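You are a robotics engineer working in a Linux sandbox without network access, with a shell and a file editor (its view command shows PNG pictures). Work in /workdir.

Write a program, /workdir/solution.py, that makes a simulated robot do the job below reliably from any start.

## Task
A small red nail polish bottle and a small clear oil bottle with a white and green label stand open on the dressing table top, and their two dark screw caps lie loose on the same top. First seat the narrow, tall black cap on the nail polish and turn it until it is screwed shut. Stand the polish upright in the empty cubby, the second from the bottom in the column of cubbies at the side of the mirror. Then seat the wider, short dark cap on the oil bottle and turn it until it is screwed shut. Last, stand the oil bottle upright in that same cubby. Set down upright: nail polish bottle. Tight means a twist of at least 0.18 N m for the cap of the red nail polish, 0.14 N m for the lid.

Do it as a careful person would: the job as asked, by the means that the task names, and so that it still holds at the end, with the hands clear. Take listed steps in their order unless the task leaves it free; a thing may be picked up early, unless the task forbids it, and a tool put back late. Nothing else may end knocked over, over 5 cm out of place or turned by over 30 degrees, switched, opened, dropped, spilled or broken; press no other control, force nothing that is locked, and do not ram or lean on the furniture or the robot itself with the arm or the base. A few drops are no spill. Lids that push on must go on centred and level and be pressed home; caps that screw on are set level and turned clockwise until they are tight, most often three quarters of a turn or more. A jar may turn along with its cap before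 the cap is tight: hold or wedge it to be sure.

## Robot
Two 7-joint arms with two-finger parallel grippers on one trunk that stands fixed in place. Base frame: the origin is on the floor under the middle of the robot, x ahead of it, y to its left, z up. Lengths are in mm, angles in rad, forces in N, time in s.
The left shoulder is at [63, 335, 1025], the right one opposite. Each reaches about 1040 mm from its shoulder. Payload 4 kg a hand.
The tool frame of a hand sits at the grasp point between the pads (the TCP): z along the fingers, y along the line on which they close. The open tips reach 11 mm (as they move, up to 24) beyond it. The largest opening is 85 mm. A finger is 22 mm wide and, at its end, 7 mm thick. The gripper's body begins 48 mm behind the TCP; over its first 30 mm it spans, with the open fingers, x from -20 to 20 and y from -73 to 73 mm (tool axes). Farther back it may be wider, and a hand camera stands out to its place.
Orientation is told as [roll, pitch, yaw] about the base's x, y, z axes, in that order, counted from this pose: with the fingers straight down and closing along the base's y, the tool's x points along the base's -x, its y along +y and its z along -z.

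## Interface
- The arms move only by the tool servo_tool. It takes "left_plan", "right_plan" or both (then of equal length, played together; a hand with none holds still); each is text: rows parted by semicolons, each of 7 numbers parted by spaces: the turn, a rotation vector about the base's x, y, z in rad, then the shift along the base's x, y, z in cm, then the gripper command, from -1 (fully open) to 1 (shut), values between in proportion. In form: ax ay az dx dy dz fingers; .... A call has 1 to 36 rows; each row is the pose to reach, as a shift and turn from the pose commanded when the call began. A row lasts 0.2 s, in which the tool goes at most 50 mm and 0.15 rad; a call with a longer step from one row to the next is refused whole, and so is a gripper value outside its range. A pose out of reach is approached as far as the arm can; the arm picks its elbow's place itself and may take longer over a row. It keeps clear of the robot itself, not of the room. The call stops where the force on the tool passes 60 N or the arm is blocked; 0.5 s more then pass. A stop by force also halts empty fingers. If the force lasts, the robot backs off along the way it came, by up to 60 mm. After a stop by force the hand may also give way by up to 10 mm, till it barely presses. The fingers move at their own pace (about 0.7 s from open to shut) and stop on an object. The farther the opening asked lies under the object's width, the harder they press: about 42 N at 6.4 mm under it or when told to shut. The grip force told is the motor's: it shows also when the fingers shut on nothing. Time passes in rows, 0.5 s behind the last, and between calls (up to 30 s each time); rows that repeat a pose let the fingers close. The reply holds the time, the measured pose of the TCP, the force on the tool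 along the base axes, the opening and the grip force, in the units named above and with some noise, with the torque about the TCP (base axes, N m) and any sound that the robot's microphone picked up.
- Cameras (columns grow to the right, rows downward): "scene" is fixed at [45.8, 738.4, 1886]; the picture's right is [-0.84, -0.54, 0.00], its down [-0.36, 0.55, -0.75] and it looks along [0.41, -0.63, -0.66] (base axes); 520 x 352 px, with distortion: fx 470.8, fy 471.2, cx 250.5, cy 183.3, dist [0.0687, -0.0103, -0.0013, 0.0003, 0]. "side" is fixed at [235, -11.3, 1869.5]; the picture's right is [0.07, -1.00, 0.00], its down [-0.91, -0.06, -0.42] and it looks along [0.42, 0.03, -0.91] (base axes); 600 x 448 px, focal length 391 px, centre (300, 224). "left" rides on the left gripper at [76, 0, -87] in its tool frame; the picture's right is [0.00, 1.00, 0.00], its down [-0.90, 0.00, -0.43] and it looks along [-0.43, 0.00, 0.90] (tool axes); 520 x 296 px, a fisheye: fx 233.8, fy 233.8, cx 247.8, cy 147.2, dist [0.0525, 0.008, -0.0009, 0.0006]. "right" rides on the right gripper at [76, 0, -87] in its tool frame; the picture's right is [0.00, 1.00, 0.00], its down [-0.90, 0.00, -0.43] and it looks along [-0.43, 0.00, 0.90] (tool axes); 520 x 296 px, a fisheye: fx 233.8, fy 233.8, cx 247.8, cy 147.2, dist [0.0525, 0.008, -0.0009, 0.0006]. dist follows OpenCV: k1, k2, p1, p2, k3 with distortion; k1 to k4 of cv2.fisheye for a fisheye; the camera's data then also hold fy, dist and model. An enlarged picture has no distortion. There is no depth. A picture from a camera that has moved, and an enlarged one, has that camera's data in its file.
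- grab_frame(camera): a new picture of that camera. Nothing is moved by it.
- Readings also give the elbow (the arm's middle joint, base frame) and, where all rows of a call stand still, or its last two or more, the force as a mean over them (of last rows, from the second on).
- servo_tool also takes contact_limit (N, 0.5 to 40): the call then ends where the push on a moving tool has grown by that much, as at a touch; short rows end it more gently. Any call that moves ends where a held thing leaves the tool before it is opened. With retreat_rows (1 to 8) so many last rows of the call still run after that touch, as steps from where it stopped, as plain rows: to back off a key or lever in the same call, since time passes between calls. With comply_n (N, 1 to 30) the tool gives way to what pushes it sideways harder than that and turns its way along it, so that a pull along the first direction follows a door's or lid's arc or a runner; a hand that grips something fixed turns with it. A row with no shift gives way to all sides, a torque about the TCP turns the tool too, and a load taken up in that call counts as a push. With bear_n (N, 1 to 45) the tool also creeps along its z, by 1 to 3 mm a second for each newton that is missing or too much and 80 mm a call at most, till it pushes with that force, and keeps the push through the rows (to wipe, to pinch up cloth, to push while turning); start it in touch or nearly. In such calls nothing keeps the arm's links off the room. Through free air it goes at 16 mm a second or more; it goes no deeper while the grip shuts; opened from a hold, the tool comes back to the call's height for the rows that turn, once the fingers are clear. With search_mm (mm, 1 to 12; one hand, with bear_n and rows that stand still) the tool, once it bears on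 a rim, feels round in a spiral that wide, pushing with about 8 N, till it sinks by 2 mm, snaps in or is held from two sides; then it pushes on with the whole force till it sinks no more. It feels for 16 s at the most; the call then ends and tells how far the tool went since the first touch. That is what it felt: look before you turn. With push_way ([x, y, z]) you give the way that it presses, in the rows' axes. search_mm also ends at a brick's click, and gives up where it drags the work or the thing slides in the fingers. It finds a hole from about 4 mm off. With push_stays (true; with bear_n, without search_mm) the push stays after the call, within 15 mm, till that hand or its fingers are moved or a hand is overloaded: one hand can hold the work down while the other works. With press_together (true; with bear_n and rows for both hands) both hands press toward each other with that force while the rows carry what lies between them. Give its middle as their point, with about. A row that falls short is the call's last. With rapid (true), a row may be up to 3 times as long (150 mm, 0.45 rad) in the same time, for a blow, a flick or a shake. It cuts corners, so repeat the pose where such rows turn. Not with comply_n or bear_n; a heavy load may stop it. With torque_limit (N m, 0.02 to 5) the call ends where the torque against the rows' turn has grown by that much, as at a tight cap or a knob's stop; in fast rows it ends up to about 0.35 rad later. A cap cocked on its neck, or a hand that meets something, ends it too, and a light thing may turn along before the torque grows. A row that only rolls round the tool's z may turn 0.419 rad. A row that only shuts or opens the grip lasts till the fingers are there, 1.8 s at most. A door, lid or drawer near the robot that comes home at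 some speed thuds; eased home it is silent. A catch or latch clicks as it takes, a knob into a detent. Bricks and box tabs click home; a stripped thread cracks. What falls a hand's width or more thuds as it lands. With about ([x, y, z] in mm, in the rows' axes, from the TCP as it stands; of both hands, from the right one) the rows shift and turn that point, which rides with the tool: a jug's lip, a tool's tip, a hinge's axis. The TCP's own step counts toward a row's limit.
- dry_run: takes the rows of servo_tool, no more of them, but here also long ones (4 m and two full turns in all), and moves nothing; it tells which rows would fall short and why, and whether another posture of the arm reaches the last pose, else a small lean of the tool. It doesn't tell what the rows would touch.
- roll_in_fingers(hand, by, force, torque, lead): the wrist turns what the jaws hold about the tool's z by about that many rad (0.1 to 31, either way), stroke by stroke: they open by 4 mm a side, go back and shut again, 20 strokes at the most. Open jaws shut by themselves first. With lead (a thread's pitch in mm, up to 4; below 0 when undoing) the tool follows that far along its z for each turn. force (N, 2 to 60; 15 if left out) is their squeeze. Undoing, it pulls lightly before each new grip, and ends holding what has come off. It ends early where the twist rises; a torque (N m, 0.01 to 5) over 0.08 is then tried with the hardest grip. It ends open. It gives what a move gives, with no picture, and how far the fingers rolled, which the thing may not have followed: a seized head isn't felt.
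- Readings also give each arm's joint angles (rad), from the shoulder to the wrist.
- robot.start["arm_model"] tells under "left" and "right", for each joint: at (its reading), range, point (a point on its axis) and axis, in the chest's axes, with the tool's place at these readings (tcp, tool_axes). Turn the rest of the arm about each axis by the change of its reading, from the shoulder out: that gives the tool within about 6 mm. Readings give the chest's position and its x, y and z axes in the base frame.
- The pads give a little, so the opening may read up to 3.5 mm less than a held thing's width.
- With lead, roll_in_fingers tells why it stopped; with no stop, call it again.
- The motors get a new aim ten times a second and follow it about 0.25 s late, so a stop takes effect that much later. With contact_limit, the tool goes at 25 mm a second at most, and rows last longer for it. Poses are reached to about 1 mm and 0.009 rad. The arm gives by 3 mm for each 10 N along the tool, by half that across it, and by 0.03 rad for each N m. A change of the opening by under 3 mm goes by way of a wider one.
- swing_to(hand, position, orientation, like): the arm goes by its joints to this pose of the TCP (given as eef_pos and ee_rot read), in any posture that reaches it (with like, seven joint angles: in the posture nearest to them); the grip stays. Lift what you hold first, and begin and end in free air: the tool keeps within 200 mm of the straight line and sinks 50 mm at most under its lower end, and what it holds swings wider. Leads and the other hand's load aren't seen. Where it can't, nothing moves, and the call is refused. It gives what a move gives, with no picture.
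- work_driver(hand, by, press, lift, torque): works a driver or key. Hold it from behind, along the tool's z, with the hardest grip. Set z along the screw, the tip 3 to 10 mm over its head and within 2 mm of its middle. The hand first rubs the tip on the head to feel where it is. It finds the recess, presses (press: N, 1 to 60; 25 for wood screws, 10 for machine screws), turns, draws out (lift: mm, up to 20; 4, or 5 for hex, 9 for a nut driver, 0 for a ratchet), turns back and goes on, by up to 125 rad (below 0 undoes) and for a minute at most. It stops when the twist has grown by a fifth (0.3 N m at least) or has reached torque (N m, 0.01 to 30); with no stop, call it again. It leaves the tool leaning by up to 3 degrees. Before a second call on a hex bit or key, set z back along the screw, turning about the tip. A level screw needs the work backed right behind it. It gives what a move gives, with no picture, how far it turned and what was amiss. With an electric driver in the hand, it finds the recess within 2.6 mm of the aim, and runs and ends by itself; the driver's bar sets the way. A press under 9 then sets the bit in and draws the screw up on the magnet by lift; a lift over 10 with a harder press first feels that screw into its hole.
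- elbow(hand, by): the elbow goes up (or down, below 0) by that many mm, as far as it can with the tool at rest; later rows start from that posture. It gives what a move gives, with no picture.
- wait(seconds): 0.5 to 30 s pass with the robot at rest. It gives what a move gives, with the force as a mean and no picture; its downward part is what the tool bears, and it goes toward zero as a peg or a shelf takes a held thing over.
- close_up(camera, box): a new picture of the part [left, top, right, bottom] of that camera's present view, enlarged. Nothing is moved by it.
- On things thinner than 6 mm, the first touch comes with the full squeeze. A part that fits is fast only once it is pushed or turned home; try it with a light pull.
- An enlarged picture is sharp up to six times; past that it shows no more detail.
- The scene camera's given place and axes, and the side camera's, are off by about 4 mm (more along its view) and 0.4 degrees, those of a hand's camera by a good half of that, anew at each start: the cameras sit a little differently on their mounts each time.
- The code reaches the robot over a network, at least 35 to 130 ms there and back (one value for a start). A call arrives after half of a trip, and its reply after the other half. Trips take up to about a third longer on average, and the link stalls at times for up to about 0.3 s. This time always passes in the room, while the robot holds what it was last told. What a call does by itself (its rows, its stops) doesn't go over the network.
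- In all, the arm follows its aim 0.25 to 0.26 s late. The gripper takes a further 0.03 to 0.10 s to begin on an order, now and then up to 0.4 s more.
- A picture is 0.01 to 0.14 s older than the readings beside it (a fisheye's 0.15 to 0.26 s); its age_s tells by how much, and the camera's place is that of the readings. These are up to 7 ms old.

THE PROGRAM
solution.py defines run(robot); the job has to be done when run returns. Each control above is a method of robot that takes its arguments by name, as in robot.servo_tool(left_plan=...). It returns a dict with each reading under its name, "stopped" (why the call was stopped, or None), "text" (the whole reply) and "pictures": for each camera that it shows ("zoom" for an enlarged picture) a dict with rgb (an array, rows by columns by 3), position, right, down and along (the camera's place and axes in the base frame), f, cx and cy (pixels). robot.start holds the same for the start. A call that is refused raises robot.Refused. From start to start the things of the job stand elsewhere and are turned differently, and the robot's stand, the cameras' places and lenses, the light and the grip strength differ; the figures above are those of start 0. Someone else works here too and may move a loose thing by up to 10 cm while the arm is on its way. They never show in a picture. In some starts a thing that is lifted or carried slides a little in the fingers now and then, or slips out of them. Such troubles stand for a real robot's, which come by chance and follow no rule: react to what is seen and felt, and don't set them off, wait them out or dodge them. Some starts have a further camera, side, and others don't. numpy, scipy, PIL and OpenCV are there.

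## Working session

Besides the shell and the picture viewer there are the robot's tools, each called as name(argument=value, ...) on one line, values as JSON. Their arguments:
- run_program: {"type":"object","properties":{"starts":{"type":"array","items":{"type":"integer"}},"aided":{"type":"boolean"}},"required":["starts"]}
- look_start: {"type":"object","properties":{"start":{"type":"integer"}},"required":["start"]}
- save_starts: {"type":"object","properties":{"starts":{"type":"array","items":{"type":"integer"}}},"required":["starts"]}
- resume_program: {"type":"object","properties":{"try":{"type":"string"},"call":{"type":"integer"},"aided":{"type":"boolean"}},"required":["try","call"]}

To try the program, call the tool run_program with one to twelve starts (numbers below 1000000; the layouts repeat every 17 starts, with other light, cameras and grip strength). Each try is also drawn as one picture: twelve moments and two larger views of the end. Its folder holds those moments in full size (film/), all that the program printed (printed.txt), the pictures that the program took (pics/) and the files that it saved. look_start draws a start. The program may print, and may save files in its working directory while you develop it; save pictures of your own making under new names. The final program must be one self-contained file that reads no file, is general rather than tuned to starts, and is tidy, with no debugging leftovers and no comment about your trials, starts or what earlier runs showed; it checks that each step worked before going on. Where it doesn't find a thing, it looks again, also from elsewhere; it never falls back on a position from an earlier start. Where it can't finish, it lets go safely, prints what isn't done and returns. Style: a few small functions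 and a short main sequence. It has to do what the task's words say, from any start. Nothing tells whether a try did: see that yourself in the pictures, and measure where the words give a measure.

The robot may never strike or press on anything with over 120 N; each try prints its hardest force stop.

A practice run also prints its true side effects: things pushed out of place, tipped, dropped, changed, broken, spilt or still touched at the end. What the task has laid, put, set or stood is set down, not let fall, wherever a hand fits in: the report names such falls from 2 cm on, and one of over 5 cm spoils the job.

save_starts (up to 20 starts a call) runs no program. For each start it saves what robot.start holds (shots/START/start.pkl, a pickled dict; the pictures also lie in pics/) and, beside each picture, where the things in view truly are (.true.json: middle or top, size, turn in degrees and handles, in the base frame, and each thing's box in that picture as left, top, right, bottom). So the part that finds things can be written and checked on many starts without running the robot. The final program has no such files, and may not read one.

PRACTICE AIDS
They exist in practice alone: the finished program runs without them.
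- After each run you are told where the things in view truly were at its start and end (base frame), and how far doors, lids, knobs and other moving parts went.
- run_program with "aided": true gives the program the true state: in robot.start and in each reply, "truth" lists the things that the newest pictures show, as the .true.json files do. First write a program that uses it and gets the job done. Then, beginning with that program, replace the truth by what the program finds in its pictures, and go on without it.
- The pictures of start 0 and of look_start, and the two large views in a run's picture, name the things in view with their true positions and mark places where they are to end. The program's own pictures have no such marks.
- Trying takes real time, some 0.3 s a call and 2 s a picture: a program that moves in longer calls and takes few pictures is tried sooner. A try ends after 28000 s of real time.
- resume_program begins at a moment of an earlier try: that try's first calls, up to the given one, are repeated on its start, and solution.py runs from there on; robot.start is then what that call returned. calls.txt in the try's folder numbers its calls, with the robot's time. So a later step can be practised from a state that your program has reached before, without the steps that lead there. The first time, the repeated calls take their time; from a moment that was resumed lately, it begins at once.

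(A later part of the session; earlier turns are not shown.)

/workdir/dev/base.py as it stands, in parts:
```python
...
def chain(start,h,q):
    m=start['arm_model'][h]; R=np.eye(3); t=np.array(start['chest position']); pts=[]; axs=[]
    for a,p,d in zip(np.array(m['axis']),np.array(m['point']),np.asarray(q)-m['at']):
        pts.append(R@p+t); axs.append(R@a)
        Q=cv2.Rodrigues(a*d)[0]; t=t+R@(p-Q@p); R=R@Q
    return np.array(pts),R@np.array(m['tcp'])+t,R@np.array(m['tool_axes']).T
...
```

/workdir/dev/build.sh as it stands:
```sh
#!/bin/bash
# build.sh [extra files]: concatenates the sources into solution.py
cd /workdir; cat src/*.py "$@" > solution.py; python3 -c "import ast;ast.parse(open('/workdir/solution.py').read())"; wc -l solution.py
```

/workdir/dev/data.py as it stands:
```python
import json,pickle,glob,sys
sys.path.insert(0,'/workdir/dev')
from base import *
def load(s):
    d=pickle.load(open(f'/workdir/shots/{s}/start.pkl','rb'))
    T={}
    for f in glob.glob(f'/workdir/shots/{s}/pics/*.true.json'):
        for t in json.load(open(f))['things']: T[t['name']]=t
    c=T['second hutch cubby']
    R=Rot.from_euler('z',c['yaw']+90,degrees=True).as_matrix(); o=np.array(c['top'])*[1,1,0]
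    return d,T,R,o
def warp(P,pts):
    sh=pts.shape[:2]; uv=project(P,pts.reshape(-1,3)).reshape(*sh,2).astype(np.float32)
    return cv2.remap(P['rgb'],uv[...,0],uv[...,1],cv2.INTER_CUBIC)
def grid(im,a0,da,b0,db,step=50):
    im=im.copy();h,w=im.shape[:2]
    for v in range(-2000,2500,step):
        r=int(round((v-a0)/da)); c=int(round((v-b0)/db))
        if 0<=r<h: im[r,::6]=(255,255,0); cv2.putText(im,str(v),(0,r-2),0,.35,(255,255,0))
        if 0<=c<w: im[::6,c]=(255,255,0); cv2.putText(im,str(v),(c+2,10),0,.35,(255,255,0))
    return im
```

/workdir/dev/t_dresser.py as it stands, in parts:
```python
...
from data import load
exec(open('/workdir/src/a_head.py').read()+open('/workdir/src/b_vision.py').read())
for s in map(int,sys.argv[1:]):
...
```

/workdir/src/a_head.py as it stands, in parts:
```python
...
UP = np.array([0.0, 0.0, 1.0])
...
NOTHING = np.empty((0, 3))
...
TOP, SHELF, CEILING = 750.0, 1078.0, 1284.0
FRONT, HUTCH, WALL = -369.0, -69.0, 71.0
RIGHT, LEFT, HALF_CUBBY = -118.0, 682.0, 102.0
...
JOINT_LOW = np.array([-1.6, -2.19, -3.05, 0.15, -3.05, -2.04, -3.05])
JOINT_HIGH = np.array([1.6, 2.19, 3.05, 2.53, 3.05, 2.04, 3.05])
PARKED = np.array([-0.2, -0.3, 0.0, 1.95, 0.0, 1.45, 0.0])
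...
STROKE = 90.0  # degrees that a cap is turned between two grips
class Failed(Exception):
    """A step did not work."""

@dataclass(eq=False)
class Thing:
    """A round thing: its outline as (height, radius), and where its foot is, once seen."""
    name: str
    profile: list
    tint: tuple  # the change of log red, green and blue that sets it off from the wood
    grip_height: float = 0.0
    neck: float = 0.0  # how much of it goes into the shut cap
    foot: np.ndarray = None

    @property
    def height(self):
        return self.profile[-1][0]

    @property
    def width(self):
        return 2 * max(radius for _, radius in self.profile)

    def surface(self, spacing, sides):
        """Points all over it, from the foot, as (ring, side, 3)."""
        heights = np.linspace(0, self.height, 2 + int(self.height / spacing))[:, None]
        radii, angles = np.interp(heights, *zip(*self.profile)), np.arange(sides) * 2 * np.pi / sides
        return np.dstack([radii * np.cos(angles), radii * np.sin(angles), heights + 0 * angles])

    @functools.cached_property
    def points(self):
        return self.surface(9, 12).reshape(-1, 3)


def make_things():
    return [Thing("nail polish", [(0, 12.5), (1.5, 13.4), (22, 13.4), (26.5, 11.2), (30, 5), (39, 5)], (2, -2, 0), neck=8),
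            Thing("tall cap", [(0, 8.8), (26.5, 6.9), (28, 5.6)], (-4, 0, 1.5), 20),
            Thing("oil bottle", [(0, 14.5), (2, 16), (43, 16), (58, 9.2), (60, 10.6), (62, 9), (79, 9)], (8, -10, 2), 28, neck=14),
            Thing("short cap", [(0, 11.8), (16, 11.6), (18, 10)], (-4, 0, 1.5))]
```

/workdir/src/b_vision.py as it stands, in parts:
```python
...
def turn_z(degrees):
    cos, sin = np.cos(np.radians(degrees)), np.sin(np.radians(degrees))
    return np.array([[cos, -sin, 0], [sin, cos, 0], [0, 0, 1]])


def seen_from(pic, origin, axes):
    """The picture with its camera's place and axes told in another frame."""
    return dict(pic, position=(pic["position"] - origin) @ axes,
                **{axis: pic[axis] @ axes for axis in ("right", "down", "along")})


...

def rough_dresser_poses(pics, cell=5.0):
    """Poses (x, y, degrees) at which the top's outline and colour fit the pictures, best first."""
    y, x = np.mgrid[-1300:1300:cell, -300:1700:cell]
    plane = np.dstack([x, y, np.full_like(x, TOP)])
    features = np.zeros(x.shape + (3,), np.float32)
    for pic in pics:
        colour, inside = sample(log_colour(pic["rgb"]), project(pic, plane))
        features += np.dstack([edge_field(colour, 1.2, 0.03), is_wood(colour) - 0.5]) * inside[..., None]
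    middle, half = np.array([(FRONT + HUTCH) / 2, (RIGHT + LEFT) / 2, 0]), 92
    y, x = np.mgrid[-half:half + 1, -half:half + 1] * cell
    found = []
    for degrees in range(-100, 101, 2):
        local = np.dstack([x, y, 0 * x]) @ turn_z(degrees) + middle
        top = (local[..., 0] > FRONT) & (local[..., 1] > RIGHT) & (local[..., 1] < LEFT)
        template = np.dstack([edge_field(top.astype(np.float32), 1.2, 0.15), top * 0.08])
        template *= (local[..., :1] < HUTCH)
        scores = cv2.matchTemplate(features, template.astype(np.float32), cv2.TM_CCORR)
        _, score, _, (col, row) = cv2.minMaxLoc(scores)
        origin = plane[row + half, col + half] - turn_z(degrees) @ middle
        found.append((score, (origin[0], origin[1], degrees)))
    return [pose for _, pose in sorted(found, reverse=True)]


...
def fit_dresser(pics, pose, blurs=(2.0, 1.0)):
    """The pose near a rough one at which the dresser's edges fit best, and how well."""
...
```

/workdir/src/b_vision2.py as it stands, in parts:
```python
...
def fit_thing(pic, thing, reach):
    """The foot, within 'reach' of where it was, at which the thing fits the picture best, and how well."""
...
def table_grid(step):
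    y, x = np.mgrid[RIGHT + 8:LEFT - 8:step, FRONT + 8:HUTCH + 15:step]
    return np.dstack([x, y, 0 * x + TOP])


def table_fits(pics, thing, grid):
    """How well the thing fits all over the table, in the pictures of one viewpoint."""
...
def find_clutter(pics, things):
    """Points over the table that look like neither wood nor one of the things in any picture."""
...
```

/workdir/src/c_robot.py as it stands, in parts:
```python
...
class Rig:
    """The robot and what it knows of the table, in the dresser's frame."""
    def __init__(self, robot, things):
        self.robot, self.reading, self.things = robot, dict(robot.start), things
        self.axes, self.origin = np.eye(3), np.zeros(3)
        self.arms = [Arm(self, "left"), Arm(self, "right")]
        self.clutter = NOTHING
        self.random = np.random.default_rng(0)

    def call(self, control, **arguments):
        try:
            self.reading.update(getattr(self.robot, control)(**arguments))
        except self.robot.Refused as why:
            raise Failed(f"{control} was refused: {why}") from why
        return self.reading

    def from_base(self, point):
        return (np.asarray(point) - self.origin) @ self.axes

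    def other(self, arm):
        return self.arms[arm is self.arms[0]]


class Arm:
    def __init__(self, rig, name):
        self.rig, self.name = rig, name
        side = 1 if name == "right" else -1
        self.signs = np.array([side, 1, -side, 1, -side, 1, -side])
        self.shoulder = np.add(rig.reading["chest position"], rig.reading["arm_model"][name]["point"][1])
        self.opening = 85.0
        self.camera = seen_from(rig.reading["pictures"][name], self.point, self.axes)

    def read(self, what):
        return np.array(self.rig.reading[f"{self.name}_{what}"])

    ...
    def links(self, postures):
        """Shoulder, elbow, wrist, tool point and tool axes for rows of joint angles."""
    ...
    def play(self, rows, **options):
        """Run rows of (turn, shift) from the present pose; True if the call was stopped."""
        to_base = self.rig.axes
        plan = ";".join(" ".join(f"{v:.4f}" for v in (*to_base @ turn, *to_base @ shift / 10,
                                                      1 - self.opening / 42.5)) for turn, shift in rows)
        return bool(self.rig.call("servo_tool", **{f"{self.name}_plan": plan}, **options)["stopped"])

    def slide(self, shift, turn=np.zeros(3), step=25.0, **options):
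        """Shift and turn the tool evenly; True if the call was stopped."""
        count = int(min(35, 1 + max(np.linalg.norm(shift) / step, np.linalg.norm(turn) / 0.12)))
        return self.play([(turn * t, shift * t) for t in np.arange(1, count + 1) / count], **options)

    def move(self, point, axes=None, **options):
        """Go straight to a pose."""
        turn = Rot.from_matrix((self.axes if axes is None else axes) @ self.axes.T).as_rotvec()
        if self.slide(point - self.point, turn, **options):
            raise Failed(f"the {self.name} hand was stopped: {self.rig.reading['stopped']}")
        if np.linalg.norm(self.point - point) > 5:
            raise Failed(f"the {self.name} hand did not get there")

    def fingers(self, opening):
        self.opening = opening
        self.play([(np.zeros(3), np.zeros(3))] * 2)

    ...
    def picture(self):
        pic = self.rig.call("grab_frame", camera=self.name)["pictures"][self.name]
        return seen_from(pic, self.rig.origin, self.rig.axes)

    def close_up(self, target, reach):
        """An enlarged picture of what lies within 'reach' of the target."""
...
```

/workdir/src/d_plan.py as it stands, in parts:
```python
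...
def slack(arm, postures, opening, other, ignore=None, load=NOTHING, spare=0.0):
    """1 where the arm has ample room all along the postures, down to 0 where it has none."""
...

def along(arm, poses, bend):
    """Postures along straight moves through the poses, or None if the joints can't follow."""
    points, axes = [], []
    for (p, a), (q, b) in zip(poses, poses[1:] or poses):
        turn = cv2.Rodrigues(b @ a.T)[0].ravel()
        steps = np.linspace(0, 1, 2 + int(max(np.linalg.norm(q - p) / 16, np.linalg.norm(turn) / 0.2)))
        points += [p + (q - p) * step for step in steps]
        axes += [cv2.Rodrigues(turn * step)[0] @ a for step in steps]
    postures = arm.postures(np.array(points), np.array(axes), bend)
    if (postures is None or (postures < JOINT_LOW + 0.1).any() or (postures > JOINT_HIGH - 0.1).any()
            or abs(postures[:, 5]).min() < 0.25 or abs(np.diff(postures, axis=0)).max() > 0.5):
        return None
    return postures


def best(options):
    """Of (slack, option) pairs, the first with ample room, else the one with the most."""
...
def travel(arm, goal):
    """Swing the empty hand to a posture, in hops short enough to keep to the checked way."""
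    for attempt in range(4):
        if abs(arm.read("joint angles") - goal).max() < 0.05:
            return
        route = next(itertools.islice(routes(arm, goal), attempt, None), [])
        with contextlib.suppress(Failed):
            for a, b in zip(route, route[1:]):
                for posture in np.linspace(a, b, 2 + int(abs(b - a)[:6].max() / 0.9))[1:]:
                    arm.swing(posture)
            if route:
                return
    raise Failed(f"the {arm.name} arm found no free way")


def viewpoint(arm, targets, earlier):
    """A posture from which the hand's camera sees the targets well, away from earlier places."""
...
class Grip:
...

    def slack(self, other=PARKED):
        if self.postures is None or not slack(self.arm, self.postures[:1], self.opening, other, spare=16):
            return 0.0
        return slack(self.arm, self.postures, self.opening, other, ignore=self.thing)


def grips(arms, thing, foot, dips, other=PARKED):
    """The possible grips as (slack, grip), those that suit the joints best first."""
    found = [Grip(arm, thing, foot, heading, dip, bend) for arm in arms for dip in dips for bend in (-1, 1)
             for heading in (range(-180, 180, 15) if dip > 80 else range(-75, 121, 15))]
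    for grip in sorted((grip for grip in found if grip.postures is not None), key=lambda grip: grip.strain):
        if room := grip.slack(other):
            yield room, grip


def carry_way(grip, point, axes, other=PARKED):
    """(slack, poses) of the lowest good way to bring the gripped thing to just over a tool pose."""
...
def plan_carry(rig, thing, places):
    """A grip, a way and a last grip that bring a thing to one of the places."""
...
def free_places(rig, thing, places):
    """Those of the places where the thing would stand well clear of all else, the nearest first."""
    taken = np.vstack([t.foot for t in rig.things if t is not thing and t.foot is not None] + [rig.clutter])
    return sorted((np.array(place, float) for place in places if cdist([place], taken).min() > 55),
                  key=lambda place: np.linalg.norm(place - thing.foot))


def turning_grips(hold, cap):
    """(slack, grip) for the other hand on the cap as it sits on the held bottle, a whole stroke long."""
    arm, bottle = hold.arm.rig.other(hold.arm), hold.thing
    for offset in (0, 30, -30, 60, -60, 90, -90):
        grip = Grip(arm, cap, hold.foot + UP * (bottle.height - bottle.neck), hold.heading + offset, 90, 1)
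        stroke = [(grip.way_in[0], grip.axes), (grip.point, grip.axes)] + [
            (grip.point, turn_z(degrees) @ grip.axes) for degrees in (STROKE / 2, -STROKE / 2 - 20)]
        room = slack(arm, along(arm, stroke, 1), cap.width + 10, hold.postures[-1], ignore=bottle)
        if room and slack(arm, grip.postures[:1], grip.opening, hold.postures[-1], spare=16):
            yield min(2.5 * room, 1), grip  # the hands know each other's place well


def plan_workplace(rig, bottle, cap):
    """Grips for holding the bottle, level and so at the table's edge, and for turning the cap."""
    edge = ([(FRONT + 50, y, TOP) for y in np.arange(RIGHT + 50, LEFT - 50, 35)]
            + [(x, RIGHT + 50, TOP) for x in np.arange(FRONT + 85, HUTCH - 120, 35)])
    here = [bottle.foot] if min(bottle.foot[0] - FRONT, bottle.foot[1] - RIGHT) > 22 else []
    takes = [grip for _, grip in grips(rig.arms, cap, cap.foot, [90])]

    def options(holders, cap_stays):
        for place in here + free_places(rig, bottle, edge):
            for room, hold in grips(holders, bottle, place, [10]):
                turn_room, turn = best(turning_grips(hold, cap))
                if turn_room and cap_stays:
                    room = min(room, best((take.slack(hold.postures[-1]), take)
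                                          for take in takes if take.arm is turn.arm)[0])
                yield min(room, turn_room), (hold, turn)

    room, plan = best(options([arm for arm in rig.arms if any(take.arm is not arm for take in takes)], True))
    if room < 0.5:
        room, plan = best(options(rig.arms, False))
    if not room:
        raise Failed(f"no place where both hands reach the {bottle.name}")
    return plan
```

View /tmp/m.png

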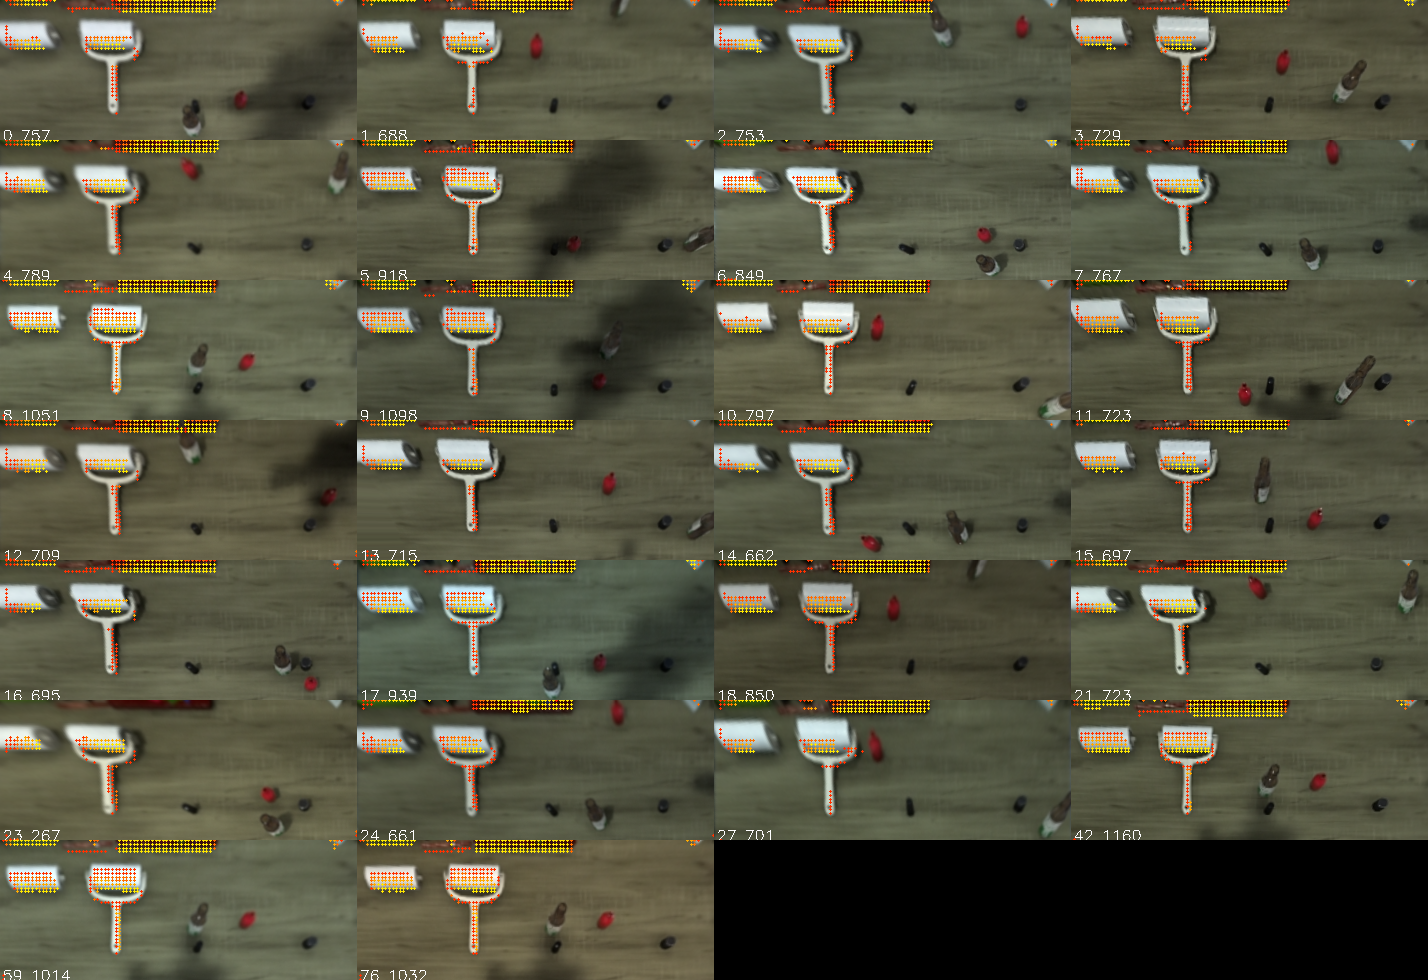

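```bash
cd /workdir; cat > src/e_work.py <<'E'


# ---------------------------------------------------------------- looking

def find_dresser(rig):
    """Set the dresser's frame from the pictures; the hands turn and look again if it is not clear."""
    pics = [rig.reading["pictures"][name] for name in ("left", "right", "scene")]
    for turn in (0.7, -1.4, 0.0):
        fit, pose = fit_dresser(pics, rough_dresser_pose(pics))
        if fit > 0.27:
            rig.overview = rig.reframe(pose, pics)
            return
        for arm in rig.arms:
            arm.slide(UP * 30, UP * turn)
            pics.append(arm.picture())
    raise Failed("the dresser was not found")


def look(arm, thing, reach):
    """Where the thing stands, from a close-up of the place where it was."""
    pic = arm.close_up(thing.foot + UP * thing.height / 2, reach + thing.height / 2 + 15)
    fit, foot = fit_thing(pic, thing, reach)
    DEBUG.look(arm, thing, pic, fit, foot)
    if fit < thing.least_fit:
        raise Failed(f"the {thing.name} is not where it was expected")
    return foot


def view_table(arm, earlier):
    """Close-ups of the whole top from a new viewpoint."""
    park(arm.rig.other(arm))
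    travel(arm, viewpoint(arm, table_grid(140).reshape(-1, 3)[:12], earlier))
    return [arm.close_up(np.array([(FRONT + HUTCH) / 2, y, TOP + 15]), 200)
            for y in np.linspace(RIGHT + 130, LEFT - 160, 3)]


def confirm(arm, thing, fits, grid):
    """Look closely at the likeliest places for the thing; its foot stays None if it is at none."""
    for other in arm.rig.things:
        if other is not thing and other.foot is not None:
            fits[np.linalg.norm(grid - other.foot, axis=2) < (thing.width + other.width) / 2 - 4] = 0
    for _ in range(3):
        thing.foot = grid.reshape(-1, 3)[fits.argmax()]
        with contextlib.suppress(Failed):
            thing.foot = look(arm, thing, 8)
            return
        fits[np.linalg.norm(grid - thing.foot, axis=2) < 20] = 0
    thing.foot = None


def survey(rig):
    """Find the things on the table and what else lies there, from as many viewpoints as it takes."""
    wanted = [thing for thing in rig.things if thing.foot is None or thing.foot[2] < SHELF]
    for thing in wanted:
        thing.foot = None
    views, grid = [], table_grid(3.0)
    for arm in rig.arms * 3:
        views.append(view_table(arm, [pics[0]["position"] for pics in views] or NOTHING))
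        if len(views) == 2:
            pose = fit_dresser(sum(views, rig.overview), np.zeros(3), (5.0, 2.0, 1.0))[1]
            *views, rig.overview = np.split(np.array(rig.reframe(pose, sum(views, []) + rig.overview)), [3, 6])
        for thing in wanted:
            if len(views) > 1 and thing.foot is None:
                confirm(arm, thing, sum(table_fits(pics, thing, grid) for pics in views), grid)
        if all(thing.foot is not None for thing in wanted):
            break
    rig.clutter = find_clutter(list(itertools.chain(*views)), wanted)


# ---------------------------------------------------------------- handling

def park(arm):
    travel(arm, PARKED)


def enter(grip, thing):
    """Bring the open hand to where a grip begins, and measure where the thing stands."""
    arm = grip.arm
    if arm.rig.other(arm).grip is None:
        park(arm.rig.other(arm))
    arm.fingers(grip.opening)
    travel(arm, grip.postures[0])
    thing.foot = look(arm, thing, 16)
    if grip.dip == 90:  # a second look with the hand turned cancels the camera's own offset
        first = arm.axes
        arm.move(*grip.poses[1])
        offset = np.linalg.solve((arm.axes - first)[:2, :2], (look(arm, thing, 6) - thing.foot)[:2])
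        DEBUG.say('offset', offset)
        if np.linalg.norm(offset) > 7:
            raise Failed(f"the {thing.name} has moved")
        thing.foot = thing.foot - np.append(first[:2, :2] @ offset, 0)


def grasp(grip):
    """Take the thing with full force, after a last look at it."""
    arm, thing = grip.arm, grip.thing
    enter(grip, thing)
    grip.foot, arm.grip = thing.foot, grip
    arm.move(*grip.poses[-2])
    seen = look(arm, thing, 8)
    if grip.dip < 90 or np.linalg.norm(seen - thing.foot) > 6:
        grip.foot = thing.foot = seen
    arm.move(grip.point, grip.axes, step=10, contact_limit=6)
    arm.fingers(0)
    check_grip(arm)
    thing.foot = grip.foot - arm.axes[:, 1] * ((grip.foot - arm.point) @ arm.axes[:, 1]) * [1, 1, 0]


def holds(arm):
    return arm.opening == 0 and -6 < arm.read("gripper_width") - arm.grip.thing.width < 2.5


def check_grip(arm):
    if not holds(arm):
        raise Failed(f"the {arm.name} hand does not hold the {arm.grip.thing.name}")


def follow(arm, way):
    """Carry the held thing through the poses, noting the way back."""
    for point, axes in way:
        arm.trail.append((arm.point, arm.axes))
        arm.move(point, axes)
        check_grip(arm)


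def touch_down(arm, height):
    """Lower the held thing until it bears on something, which is expected at this height of the tool."""
    while arm.point[2] > height - 7:
        before = arm.point[2]
        stopped = arm.slide(-UP * min(24, before - height + 8), step=0.7, contact_limit=2)
        check_grip(arm)
        DEBUG.say('touch', stopped, arm.point[2] - height)
        if stopped and (arm.point[2] < height + 2 or before - arm.point[2] < 1.5):
            return
    raise Failed(f"the {arm.grip.thing.name} met nothing to stand on")


def release(arm):
    """Open the hand and draw it back the way such a grip comes in."""
    grip, arm.grip, arm.trail = arm.grip, None, []
    arm.fingers(grip.opening)
    for point in way_out(arm.point, arm.axes, grip.thing):
        arm.slide(point - arm.point, step=15)


def let_go(rig):
    """Put back what a hand still carries, and free both hands, the upper one first."""
    for arm in sorted((arm for arm in rig.arms if arm.grip), key=lambda arm: -arm.grip.dip):
        with contextlib.suppress(Failed):
            if holds(arm) and arm.trail:
                (point, axes), *rest = arm.trail
                follow(arm, [*rest[::-1], (point + UP * 15, axes)])
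                touch_down(arm, point[2])
        release(arm)


def carry(rig, thing, places):
    """Set the thing down on one of the places, and see that it stands there."""
    take, way, put = plan_carry(rig, thing, places)
    DEBUG.say('carry', thing.name, take, put)
    grasp(take)
    follow(take.arm, carry_way(take, put.point, put.axes)[1] or way)
    touch_down(take.arm, put.point[2])
    thing.foot = put.foot
    release(take.arm)
    thing.foot = look(take.arm, thing, 10)


# ---------------------------------------------------------------- screwing a cap on

def arrange(rig, bottle, cap):
    """Bring bottle and cap to where one hand can hold the bottle and the other can fetch and turn the cap."""
    for _ in range(5):
        hold, turn = plan_workplace(rig, bottle, cap)
        if hold.foot is not bottle.foot:
            carry(rig, bottle, [hold.foot])
        elif take := plan_fetch(hold, turn, cap.foot)[1]:
            return hold, turn, take
        else:
            carry(rig, cap, places_to_fetch_from(hold, turn))
    raise Failed(f"the {bottle.name} and its cap could not be brought within reach")


def seat(arm, over_mouth):
    """Lower the cap on the neck and feel round till it has sunk over it; over_mouth() is the tool's place."""
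    rim = over_mouth()[2]
    for radius in (2.5, 3.5, 5.0):
        arm.move(over_mouth() + UP * (rim - over_mouth()[2] + 9), step=10)
        touch_down(arm, rim - 4)
        rim = max(rim, arm.point[2])
        if arm.point[2] > rim - 3.2:
            arm.play([(np.zeros(3), np.zeros(3))] * 3, bear_n=3, search_mm=radius)
            check_grip(arm)
        DEBUG.say('seat', radius, arm.point - over_mouth(), rim - over_mouth()[2], arm.rig.reading['stopped'])
        if arm.point[2] < rim - 3.2:
            arm.trail = []
            return
    raise Failed("the cap did not sink over the neck")


def felt_twist(arm):
    """The clockwise twist that the hand puts on the cap, as a mean over some readings."""
    return np.mean([arm.rig.call("wait", seconds=0.5)[f"{arm.name}_wrist_torque"][2] for _ in range(6)])


def regrip(turn, point):
    """Open a little, turn back to the start of a stroke, and take the cap again."""
    arm = turn.arm
    arm.fingers(turn.thing.width + 10)
    arm.move(point, turn.poses[0][1])
    arm.fingers(0)
    check_grip(arm)


def tighten(turn, on_cap, twist):
    """Turn the seated cap clockwise till it takes well over the twist; on_cap() is the tool's place."""
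    arm, felt = turn.arm, []
    for _ in range(8):
        stopped = arm.slide(np.zeros(3), -UP * np.radians(STROKE), bear_n=3, torque_limit=0.08)
        DEBUG.say('stroke', stopped, arm.point - on_cap(), arm.read('wrist_torque'), arm.read('gripper_width'))
        regrip(turn, on_cap())
        if stopped:
            break
    for _ in range(3):
        for _ in range(10):
            arm.slide(np.zeros(3), -UP * np.clip(1.6 * twist - max(felt[-1:] or [0]), 0.06, 0.15))
            felt.append(felt_twist(arm))
            DEBUG.say('twist', felt[-1], arm.read('ft_force'), arm.read('grasp_force'))
            if felt[-1] > 1.4 * twist:
                return
        if np.mean(sorted(felt)[-3:]) > 1.15 * twist:
            return
        regrip(turn, on_cap())
    raise Failed(f"the {turn.thing.name} took only {max(felt):.2f} N m")


def screw_shut(rig, bottle, cap, twist):
    hold, turn, take = arrange(rig, bottle, cap)
    DEBUG.say('plan', hold, turn, take)
    holder, arm = hold.arm, turn.arm
    grasp(hold)
    turn.foot = bottle.foot + UP * (bottle.height - bottle.neck)
    enter(turn, bottle)
    foot_in_holder = (bottle.foot - holder.point) @ holder.axes
    DEBUG.say('in holder', foot_in_holder)
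    grasp(take)
    cap_in_hand = (cap.foot - arm.point) @ arm.axes
    DEBUG.say('in hand', cap_in_hand)
    axes = turn.poses[0][1]

    def foot():
        return holder.point + holder.axes @ foot_in_holder

    def over_mouth():
        return foot() + UP * bottle.height - axes @ cap_in_hand

    follow(arm, carry_way(take, over_mouth(), axes, holder.read("joint angles"))[1])
    seat(arm, over_mouth)
    tighten(turn, lambda: np.append(foot()[:2], turn.point[2] + 1), twist)
    bottle.wear(cap)
    rig.things.remove(cap)
    let_go(rig)


def shelve(rig, bottle):
    """Stand the bottle in the cubby: the first one to a side, the second as far from it as is easy."""
    taken = [thing.foot[1] for thing in rig.things if thing.foot is not None and thing.foot[2] == SHELF]
    sides = np.sign(taken[0]) * np.array([-25, -15, -35, -45]) if taken else (45, 35, -45, -35)
    carry(rig, bottle, [np.array([HUTCH + depth, y, SHELF]) for depth in (42, 32) for y in sides])


# ---------------------------------------------------------------- the job

def attempt(rig, step, *things):
    """Do a step; if it goes wrong, let go, look afresh and try again."""
    for _ in range(6):
        try:
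            if any(thing.foot is None for thing in things if isinstance(thing, Thing)):
                survey(rig)
            if missing := [thing.name for thing in things if isinstance(thing, Thing) and thing.foot is None]:
                raise Failed(f"the {missing[0]} was not found")
            return step(rig, *things)
        except Failed as why:
            print(f"Trying again: {why}.")
            DEBUG.failed(rig)
            let_go(rig)
            things[0].foot = None
    raise Failed("it failed again and again")


def run(robot):
    polish, tall_cap, oil, short_cap = things = make_things()
    rig = Rig(robot, things)
    steps = {"screw the nail polish shut": (screw_shut, polish, tall_cap, 0.18),
             "stand the nail polish in the cubby": (shelve, polish),
             "screw the oil bottle shut": (screw_shut, oil, short_cap, 0.14),
             "stand the oil bottle in the cubby": (shelve, oil)}
    try:
        find_dresser(rig)
        for name in list(steps):
            attempt(rig, *steps[name])
            DEBUG.say('done', name)
            del steps[name]
    except Failed as why:
        print(f"Not done: {'; '.join(steps)} ({why}).")
    DEBUG.end(rig)
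E
cat > dev/debug.py <<'E'


class DEBUG:
    import time
    rig = None; t0 = time.time(); n = 0; log = open('log.txt', 'w', buffering=1); looks = []
    @staticmethod
    def f(v):
        if isinstance(v, Grip): return f'<{v.arm.name} {v.foot.round()[:2]} h{v.heading} d{v.dip} b{v.bend}>'
        if isinstance(v, np.ndarray): return str(np.round(v, 2).tolist())
        if isinstance(v, float): return '%.3f' % v
        return str(v)[:260]
    @staticmethod
    def say(*a):
        print('#%d %.0fs r%.0f' % (DEBUG.n, DEBUG.rig.reading['time_s'], DEBUG.time.time() - DEBUG.t0), *map(DEBUG.f, a), file=DEBUG.log)
    @staticmethod
    def look(arm, thing, pic, fit, foot):
        import pickle
        names = {'nail polish': 'nail polish bottle', 'tall cap': 'cap of the red nail polish', 'oil bottle': 'oil dropper bottle', 'short cap': 'lid'}
        T = [(arm.rig.from_base(t['centre']), t.get('tilt')) for t in arm.rig.reading.get('truth', []) if t['name'] == names[thing.name] and t['centre'][2] < 1250]
        k = len(DEBUG.looks); DEBUG.looks.append(k)
        DEBUG.say('look%d' % k, arm.name, thing.name, fit, foot, 'moved', (foot - thing.foot)[:2], *(('err', (foot - T[0][0])[:2], T[0][0][2], T[0][1]) if T else ()))
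        pickle.dump((pic, thing.name, thing.profile, thing.foot, foot, fit, T), open('look%02d.pkl' % k, 'wb'))
    @staticmethod
    def failed(rig):
        import sys, traceback
        e = sys.exc_info(); DEBUG.say('FAILED', e[1], [f.name for f in traceback.extract_tb(e[2])][1:])
    @staticmethod
    def end(rig):
        DEBUG.say('end')


_call = Rig.call
def _logged(self, control, **k):
    DEBUG.rig = self; r = _call(self, control, **k); DEBUG.n += 1
    if r.get('stopped') and control in ('servo_tool', 'swing_to') and 'contact_limit' not in k: DEBUG.say('   stopped:', r['stopped'])
    if control == 'servo_tool':
        for a in self.arms:
            if a.name + '_plan' in k:
                q = a.read('joint angles'); P = [a.postures(a.point[None], a.axes[None], b) for b in (1, -1)]
                if P[0] is not None:
                    d = np.linalg.norm(a.links(P[0])[1][0] - a.links(q)[1][0])
                    if d > 60: DEBUG.say('   elbow off', a.name, d, q)
    return r
Rig.call = _logged
E
python3 - <<'E'
import re
p=open('/workdir/src/d_plan.py').read()
a=p.index('    @property\n    def way_in'); b=p.index('    @property\n    def strain')
p=p[:a]+'''    @property
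    def poses(self):
        """The tool's way in; from above, it first turns through a stroke."""
        short, free = way_out(self.point, self.axes, self.thing)
        turns = (STROKE / 2, -STROKE / 2) if self.dip == 90 else (0,)
        return [(free, turn_z(turn) @ self.axes) for turn in turns] + [(short, self.axes), (self.point, self.axes)]

    @functools.cached_property
    def postures(self):
        return along(self.arm, self.poses, self.bend)

'''+p[b:]
p=p.replace('''@dataclass
class Grip:''','''def way_out(point, axes, thing):
    """Tool points from a grip backward: just clear of the thing, then in free air."""
    short = point - axes[:, 2] * (thing.width / 2 + 42)
    return short, short - 45 * axes[:, 2] * [1, 1, 0] + UP * (70 if point[2] < SHELF else 15)


@dataclass
class Grip:''')
p=p.replace("dip > 80","dip == 90")
p=p.replace('''    def slack(self, other=PARKED):
        if self.postures is None or not slack(self.arm, self.postures[:1], self.opening, other, spare=16):
            return 0.0
        return slack(self.arm, self.postures, self.opening, other, ignore=self.thing)
''','''    def slack(self, other=PARKED):
        if self.postures is None or not slack(self.arm, self.postures[:1], self.opening, other, spare=16):
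            return 0.0
        return min(ease(self.postures), slack(self.arm, self.postures, self.opening, other, ignore=self.thing))
''')
p=p.replace('''    if (postures is None or (postures < JOINT_LOW + 0.1).any() or (postures > JOINT_HIGH - 0.1).any()
            or abs(postures[:, 5]).min() < 0.25 or abs(np.diff(postures, axis=0)).max() > 0.5):
        return None
    return postures
''','''    if postures is None or ease(postures) <= 0 or abs(np.diff(postures, axis=0)).max() > 0.5:
        return None
    return postures
''')
p=p.replace('''def along(arm''','''def ease(postures):
    """1 where the joints keep well off their stops and the wrist is well bent, down to 0."""
    margin = min((postures - JOINT_LOW).min(), (JOINT_HIGH - postures).min(), abs(postures[:, 5]).min() - 0.15)
    return min((margin - 0.07) / 0.1, 1.0)


def along(arm''')
a=p.index('def turning_grips')
p=p[:a]+'''def turning_grips(hold, cap):
    """(slack, grip) for the other hand on the cap as it sits on the held bottle, a whole stroke long."""
    arm, bottle, holder = hold.arm.rig.other(hold.arm), hold.thing, hold.postures[-1]
    for offset in (0, 30, -30, 60, -60, 90, -90):
        grip = Grip(arm, cap, hold.foot + UP * (bottle.height - bottle.neck), hold.heading + offset, 90, 1)
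        (free, first), (_, last), *_ = grip.poses
        postures = along(arm, [(free, last), (free, first), (grip.point, first), (grip.point, last)], 1)
        room = slack(arm, postures, cap.width + 10, holder, ignore=bottle)
        if room and grip.postures is not None and slack(arm, grip.postures[:1], grip.opening, holder, spare=16):
            yield min(2.5 * room, ease(postures)), grip  # the hands know each other's place well


def plan_fetch(hold, turn, foot):
    """(slack, grip) for taking the cap from above at 'foot' and bringing it over the held bottle."""
    holder, mouth = hold.postures[-1], turn.point + UP * hold.thing.neck
    return best((min(room, 2.5 * carry_way(take, mouth, turn.poses[0][1], holder)[0]), take)
                for room, take in grips([turn.arm], turn.thing, foot, [90], holder) if take.bend == 1)


def places_to_fetch_from(hold, turn):
    """Free places for the cap, out of the holding hand's way, that the turning hand reaches."""
    for place in free_places(hold.arm.rig, turn.thing, table_grid(40).reshape(-1, 3) + [32, 32, 0]):
        aside = cdist([place], np.linspace(hold.foot, hold.foot - 250 * hold.axes[:, 2])).min()
        if aside > 90 and plan_fetch(hold, turn, place)[0] >= 1:
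            yield place


def plan_workplace(rig, bottle, cap):
    """Grips for holding the bottle, level and so at the table's edge, and for turning the cap."""
    edge = ([(FRONT + 50, y, TOP) for y in np.arange(RIGHT + 50, LEFT - 50, 35)]
            + [(x, RIGHT + 50, TOP) for x in np.arange(FRONT + 85, HUTCH - 120, 35)])
    here = [bottle.foot] if min(bottle.foot[0] - FRONT, bottle.foot[1] - RIGHT) > 20 else []
    takes = [grip for _, grip in grips(rig.arms, cap, cap.foot, [90]) if grip.bend == 1]

    def options(holders, cap_stays):
        for place in here + free_places(rig, bottle, edge):
            for room, hold in grips(holders, bottle, place, [10]):
                turn_room, turn = best(turning_grips(hold, cap))
                if turn_room and cap_stays:
                    room = min(room, best((take.slack(hold.postures[-1]), take)
                                          for take in takes if take.arm is turn.arm)[0])
                yield min(room, turn_room) * (2 if place is bottle.foot else 1), (hold, turn)

    room, plan = best(options([arm for arm in rig.arms if any(take.arm is not arm for take in takes)], True))
    if room < 0.7:
        room, plan = best(options(rig.arms, False))
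    if not room:
        raise Failed(f"no place where both hands reach the {bottle.name}")
    return plan
'''
p=p.replace('''        if abs(arm.read("joint angles") - goal).max() < 0.05:
            return
''','''        if all(abs(a - b).max() < limit for a, b, limit
               in zip(arm.links(goal), arm.links(arm.read("joint angles")), (1, 30, 15, 15, 0.05))):
            return
''')
open('/workdir/src/d_plan.py','w').write(p)

r=open('/workdir/src/c_robot.py').read()
r=r.replace('''    def other(self, arm):''','''    def reframe(self, pose, pics):
        """Move the frame to a pose (x, y, degrees) within it; returns the pictures as told in the new one."""
        origin, axes = np.append(pose[:2], 0), turn_z(pose[2])
        self.origin, self.axes = self.origin + self.axes @ origin, self.axes @ axes
        for thing in self.things:
            if thing.foot is not None:
                thing.foot = (thing.foot - origin) @ axes
        return [seen_from(pic, origin, axes) for pic in pics]

    def other(self, arm):''')
r=r.replace('''        self.opening = 85.0
''','''        self.opening, self.grip, self.trail = 85.0, None, []
''')
r=r.replace("self.clutter = NOTHING","self.clutter, self.overview = NOTHING, []")
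open('/workdir/src/c_robot.py','w').write(r)

v=open('/workdir/src/b_vision.py').read()
v=v.replace('''def rough_dresser_poses(pics, cell=5.0):
    """Poses (x, y, degrees) at which the top's outline and colour fit the pictures, best first."""''','''def rough_dresser_pose(pics, cell=5.0):
    """The pose (x, y, degrees) at which the top's outline and colour fit the pictures best."""''')
v=v.replace("    return [pose for _, pose in sorted(found, reverse=True)]","    return np.array(max(found)[1])")
open('/workdir/src/b_vision.py','w').write(v)

h=open('/workdir/src/a_head.py').read()
a=h.index('@dataclass(eq=False)')
h=h[:a]+'''@dataclass(eq=False)
class Thing:
    """A round thing: its outline as (height, radius), and where its foot is, once seen."""
    name: str
    profile: list
    tint: tuple  # weights of log red, green and blue that set it off from the wood
    least_fit: float  # how well it must fit a close-up
    grip_height: float = 0.0
    neck: float = 0.0  # how much of it goes into the shut cap
    foot: np.ndarray = None

    @property
    def height(self):
        return self.profile[-1][0]

    @property
    def width(self):
        return 2 * max(radius for _, radius in self.profile)

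    def surface(self, spacing, sides):
        """Points all over it, from the foot, as (ring, side, 3)."""
        heights = np.linspace(0, self.height, 2 + int(self.height / spacing))[:, None]
        radii, angles = np.interp(heights, *zip(*self.profile)), np.arange(sides) * 2 * np.pi / sides
        return np.dstack([radii * np.cos(angles), radii * np.sin(angles), heights + 0 * angles])

    @property
    def points(self):
        return self.surface(9, 12).reshape(-1, 3)

    def wear(self, cap):
        """From now on its outline is that with the cap on."""
        edge = self.height - self.neck
        self.profile = ([ring for ring in self.profile if ring[0] < edge]
                        + [(edge + height, radius) for height, radius in cap.profile])


def make_things():
    red, brown, dark = (2, -2, 0), (8, -10, 2), (-4, 0, 1.5)
    polish = [(0, 12.5), (1.5, 13.5), (22, 13.5), (26.5, 11.3), (30, 5), (39, 5)]
    oil = [(0, 14.5), (2, 16), (44, 16), (58, 9.2), (60, 10.6), (62, 9), (79.5, 9)]
    return [Thing("nail polish", polish, red, 0.42, neck=8),
            Thing("tall cap", [(0, 8.8), (26.5, 6.9), (28, 5.6)], dark, 0.42, grip_height=20),
            Thing("oil bottle", oil, brown, 0.33, grip_height=28, neck=14),
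            Thing("short cap", [(0, 11.8), (16, 11.6), (18, 10)], dark, 0.42)]
'''
open('/workdir/src/a_head.py','w').write(h)
E
cat > dev/t_plan.py <<'E'
import sys,time,glob; sys.path.insert(0,'/workdir/dev')
from data import load
exec(''.join(open(f).read() for f in sorted(glob.glob('/workdir/src/*.py'))))
class Fake:
    Refused=RuntimeError
def clutter():
    B=[(-310,-195,410,435,22),(-200,-125,358,490,46),(-175,-125,535,662,46),(-82,-56,200,670,46),(-68,-56,-88,-10,34)]
    return np.array([(x,y,750+z) for a,b,c,d,h in B for x in np.arange(a,b+1,10) for y in np.arange(c,d+1,10) for z in range(10,h+1,12)],float)
def gs(g): return f'{g.arm.name[0]}{g.foot.round().astype(int)[:2]}h{g.heading}d{g.dip}b{g.bend}'
def setup(s):
    d,T,R,o=load(s); f=Fake(); f.start=d
    things=make_things(); rig=Rig(f,things[:]); rig.axes,rig.origin=R,o; rig.clutter=clutter()
    for t,n in ((things[0],'nail polish bottle'),(things[2],'oil dropper bottle')): t.foot=rig.from_base(T[n]['centre'])*[1,1,0]+UP*TOP
    things[1].foot=np.array([-299,241,TOP]); things[3].foot=np.array([-289,1,TOP])
    return rig,things
rng=np.random.default_rng(0); OUT=[]
def carry(rig,thing,places):
    a,w,b=plan_carry(rig,thing,places); OUT.append(f'{thing.name[:4]} {gs(a)}>{gs(b)} lift{round(w[0][0][2]-a.point[2])} s{min(a.slack(),b.slack(),carry_way(a,b.point,b.axes)[0]):.1f}'); thing.foot=b.foot+rng.normal(size=3)*[2,2,0]
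def whole(rig,things):
    ok=True
    for bottle,cap in (things[:2],things[2:]):
      t0=time.time(); OUT.clear()
      try:
        hold,turn,take=arrange(rig,bottle,cap); w=carry_way(take,turn.point+UP*bottle.neck,turn.poses[0][1],hold.postures[-1])
        OUT.append(f'HOLD {gs(hold)} s{hold.slack():.1f} off{turn.heading-hold.heading} s{best(turning_grips(hold,cap))[0]:.1f} take h{take.heading} s{plan_fetch(hold,turn,cap.foot)[0]:.1f} lift{round(w[1][0][0][2]-take.point[2])}')
        bottle.wear(cap); rig.things.remove(cap); shelve(rig,bottle)
      except Failed as e: OUT.append(f'FAILED {e}'); ok=False
      print('    ',' | '.join(OUT),'t%.0f'%(time.time()-t0))
    return ok
if __name__=='__main__':
  for s in map(int,sys.argv[1:]):
    rig,things=setup(s); print('start',s); whole(rig,things)
E
(timeout 500 python3 -u dev/t_plan.py 0 1 2 3 4 5 6 7 8 > /tmp/a.txt 2>&1 & timeout 500 python3 -u dev/t_plan.py 9 10 11 12 13 14 15 16 > /tmp/b.txt 2>&1; wait); cat /tmp/a.txt /tmp/b.txt
```

```text
start 0
     HOLD r[-288  147]h15d10b-1 s1.0 off0 s1.0 take h-15 s1.0 lift54 | nail l[-288  147]h30d25b-1>l[-27  35]h15d25b-1 lift15 s1.0 t1
     HOLD r[-344  247]h30d10b-1 s1.0 off0 s1.0 take h-45 s1.0 lift94 | oil  r[-344  247]h30d25b-1>r[-37 -35]h-15d25b-1 lift15 s1.0 t3
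start 1
     nail l[-176  278]h45d25b-1>l[-319  177]h60d25b-1 lift50 s1.0 | tall l[-299  241]h45d60b1>l[-289   82]h75d60b1 lift50 s1.0 | HOLD r[-316  179]h30d10b-1 s1.0 off0 s1.0 take h15 s1.0 lift54 | nail r[-316  179]h75d25b-1>r[-27  45]h30d25b-1 lift15 s1.0 t3
     oil  l[-82 100]h15d25b-1>l[-214  -68]h30d25b-1 lift15 s1.0 | HOLD l[-215  -69]h60d10b-1 s1.0 off0 s1.0 take h75 s1.0 lift94 | oil  l[-215  -69]h30d25b-1>l[-37 -35]h-15d25b-1 lift15 s1.0 t4
start 2
     nail l[-129   -2]h15d25b-1>l[-249  -68]h30d25b-1 lift15 s1.0 | HOLD r[-246  -69]h120d10b-1 s1.0 off0 s1.0 take h30 s1.0 lift54 | nail l[-246  -69]h30d25b-1>l[-27  45]h30d25b-1 lift15 s1.0 t2
     oil  r[-146  162]h75d25b-1>r[-319  177]h75d25b-1 lift15 s1.0 | HOLD r[-321  176]h30d10b-1 s1.0 off0 s1.0 take h15 s1.0 lift94 | oil  l[-321  176]h-15d25b-1>l[-27 -35]h-15d25b-1 lift15 s1.0 t3
start 3
     nail l[-214  213]h30d60b1>l[-319  177]h-15d60b1 lift15 s1.0 | tall l[-299  241]h60d60b1>l[-329  -38]h90d60b1 lift100 s1.0 | HOLD r[-318  177]h30d10b-1 s1.0 off0 s1.0 take h15 s1.0 lift89 | nail l[-318  177]h0d25b-1>l[-27  45]h30d25b-1 lift15 s1.0 t4
     oil  r[-274   90]h60d25b-1>r[-319  107]h60d25b-1 lift15 s1.0 | HOLD r[-316  109]h30d10b-1 s1.0 off0 s1.0 take h-15 s1.0 lift94 | oil  l[-316  109]h-15d25b-1>l[-27 -35]h-15d25b-1 lift15 s1.0 t3
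start 4
     nail l[-132  248]h30d25b-1>l[-319  177]h75d25b-1 lift15 s1.0 | HOLD r[-315  180]h30d10b-1 s1.0 off0 s1.0 take h30 s1.0 lift54 | nail r[-315  180]h75d25b-1>r[-27  45]h30d25b-1 lift15 s1.0 t2
     HOLD l[-163  -63]h60d10b-1 s1.0 off60 s1.0 take h75 s1.0 lift94 | oil  l[-163  -63]h30d25b-1>l[-37 -35]h-15d25b-1 lift15 s1.0 t6
start 5
     FAILED no place where both hands reach the nail polish t1
     FAILED no place where both hands reach the oil bottle t2
start 6
     nail r[-270   74]h120d60b1>r[-319  -68]h120d60b1 lift50 s1.0 | HOLD r[-318  -70]h120d10b-1 s1.0 off0 s1.0 take h30 s1.0 lift89 | nail r[-318  -70]h120d25b-1>r[-27  45]h30d25b-1 lift15 s1.0 t2
     HOLD l[-339   60]h-30d10b-1 s1.0 off30 s1.0 take h90 s1.0 lift94 | oil  l[-339   60]h-45d25b-1>l[-37 -35]h-15d25b-1 lift15 s1.0 t7
start 7
     nail r[-93  99]h45d25b-1>r[-319   72]h30d25b-1 lift50 s1.0 | HOLD r[-316   75]h30d10b-1 s1.0 off0 s1.0 take h30 s1.0 lift139 | nail r[-316   75]h30d25b-1>r[-27  45]h30d25b-1 lift15 s1.0 t2
     HOLD r[-324  140]h45d10b-1 s1.0 off0 s1.0 take h-15 s1.0 lift94 | oil  l[-324  140]h-30d25b-1>l[-37 -35]h-15d25b-1 lift15 s1.0 t6
start 8
     nail l[-244  138]h0d25b-1>l[-319  142]h-30d25b-1 lift15 s1.0 | HOLD l[-322  141]h-30d10b-1 s1.0 off0 s1.0 take h30 s1.0 lift54 | nail r[-322  141]h120d25b-1>r[-27  45]h30d25b-1 lift100 s1.0 t2
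     oil  l[-255  247]h-15d25b-1>l[-319  247]h15d25b-1 lift15 s1.0 | HOLD l[-320  246]h-30d10b-1 s1.0 off0 s1.0 take h-75 s0.0 lift94 | oil  r[-320  246]h-30d25b-1>r[-27 -15]h0d25b-1 lift160 s1.0 t13
start 9
     nail r[-282  146]h-45d60b1>r[-284  -68]h-75d60b1 lift50 s1.0 | HOLD r[-284  -68]h90d10b-1 s1.0 off-30 s1.0 take h-30 s1.0 lift54 | nail r[-284  -68]h90d25b-1>r[-27 -45]h-30d25b-1 lift100 s1.0 t3
     oil  r[-214  126]h105d60b1>r[-284  -68]h120d60b1 lift50 s1.0 | HOLD r[-281  -66]h90d10b-1 s1.0 off-30 s1.0 take h-60 s1.0 lift94 | oil  l[-281  -66]h-30d25b-1>l[-27  35]h15d25b-1 lift15 s1.0 t4
start 10
     nail l[-175  313]h60d25b-1>l[-319  142]h60d25b-1 lift50 s1.0 | tall l[-299  241]h15d25b-1>l[-329  242]h15d25b-1 lift15 s1.0 | HOLD r[-324  142]h45d10b-1 s1.0 off0 s1.0 take h45 s1.0 lift54 | nail r[-324  142]h60d25b-1>r[-27  45]h30d25b-1 lift15 s1.0 t3
     HOLD r[-344  -57]h120d10b-1 s1.0 off0 s1.0 take h45 s1.0 lift94 | oil  l[-344  -57]h-45d25b-1>l[-27 -35]h-15d25b-1 lift15 s1.0 t2
start 11
     HOLD r[-320  294]h15d10b-1 s1.0 off0 s1.0 take h-45 s0.6 lift54 | nail r[-320  294]h15d25b-1>r[-27 -45]h-30d25b-1 lift15 s1.0 t3
     HOLD l[-318   86]h15d10b-1 s1.0 off0 s1.0 take h-15 s1.0 lift94 | oil  r[-318   86]h-15d25b-1>r[-37  45]h30d25b-1 lift15 s0.8 t5
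start 12
     tall r[-299  241]h90d25b-1>r[-249  122]h45d25b-1 lift15 s1.0 | HOLD l[-233  -35]h90d10b-1 s1.0 off0 s1.0 take h90 s1.0 lift54 | nail l[-233  -35]h90d25b-1>l[-27  45]h30d25b-1 lift15 s1.0 t3
     oil  r[-140  249]h60d25b-1>r[-319  212]h90d25b-1 lift15 s1.0 | HOLD r[-320  212]h30d10b-1 s1.0 off0 s1.0 take h15 s1.0 lift94 | oil  l[-320  212]h-30d25b-1>l[-27 -35]h-15d25b-1 lift15 s1.0 t3
start 13
     nail r[-213  122]h90d25b-1>r[-319  107]h45d25b-1 lift50 s1.0 | HOLD r[-316  109]h30d10b-1 s1.0 off0 s1.0 take h30 s1.0 lift54 | nail r[-316  109]h45d25b-1>r[-27  45]h30d25b-1 lift15 s1.0 t2
     HOLD r[-307  -65]h0d10b-1 s1.0 off0 s1.0 take h45 s1.0 lift94 | oil  r[-307  -65]h0d25b-1>r[-27 -15]h0d25b-1 lift15 s1.0 t2
start 14
     HOLD r[-332  319]h45d10b-1 s1.0 off0 s1.0 take h-15 s0.5 lift199 | nail l[-332  319]h0d25b-1>l[-27  45]h30d25b-1 lift15 s1.0 t2
     HOLD r[-312  134]h30d10b-1 s1.0 off0 s1.0 take h0 s1.0 lift94 | oil  r[-312  134]h30d25b-1>r[-37 -35]h-15d25b-1 lift15 s1.0 t7
start 15
     tall l[-299  241]h15d25b-1>l[-329  242]h0d25b-1 lift15 s1.0 | HOLD r[-288  146]h15d10b-1 s1.0 off0 s1.0 take h30 s1.0 lift54 | nail r[-288  146]h60d25b-1>r[-27  45]h30d25b-1 lift15 s1.0 t2
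     oil  l[-231  259]h30d25b-1>l[-319  177]h60d25b-1 lift15 s1.0 | HOLD r[-320  178]h30d10b-1 s1.0 off0 s1.0 take h15 s1.0 lift94 | oil  l[-320  178]h0d25b-1>l[-37 -35]h-15d25b-1 lift15 s1.0 t8
start 16
     HOLD r[-334   -9]h0d10b-1 s0.8 off0 s1.0 take h30 s1.0 lift89 | nail r[-334   -9]h15d25b-1>r[-27  45]h30d25b-1 lift15 s1.0 t1
     oil  l[-296   49]h90d60b1>l[-319   72]h90d60b1 lift15 s1.0 | HOLD r[-317   71]h30d10b-1 s1.0 off0 s1.0 take h-30 s1.0 lift94 | oil  r[-317   71]h30d25b-1>r[-37 -35]h-15d25b-1 lift15 s1.0 t8
```

```bash
cd /workdir; dev/build.sh dev/debug.py
```

```text
1080 solution.py
```

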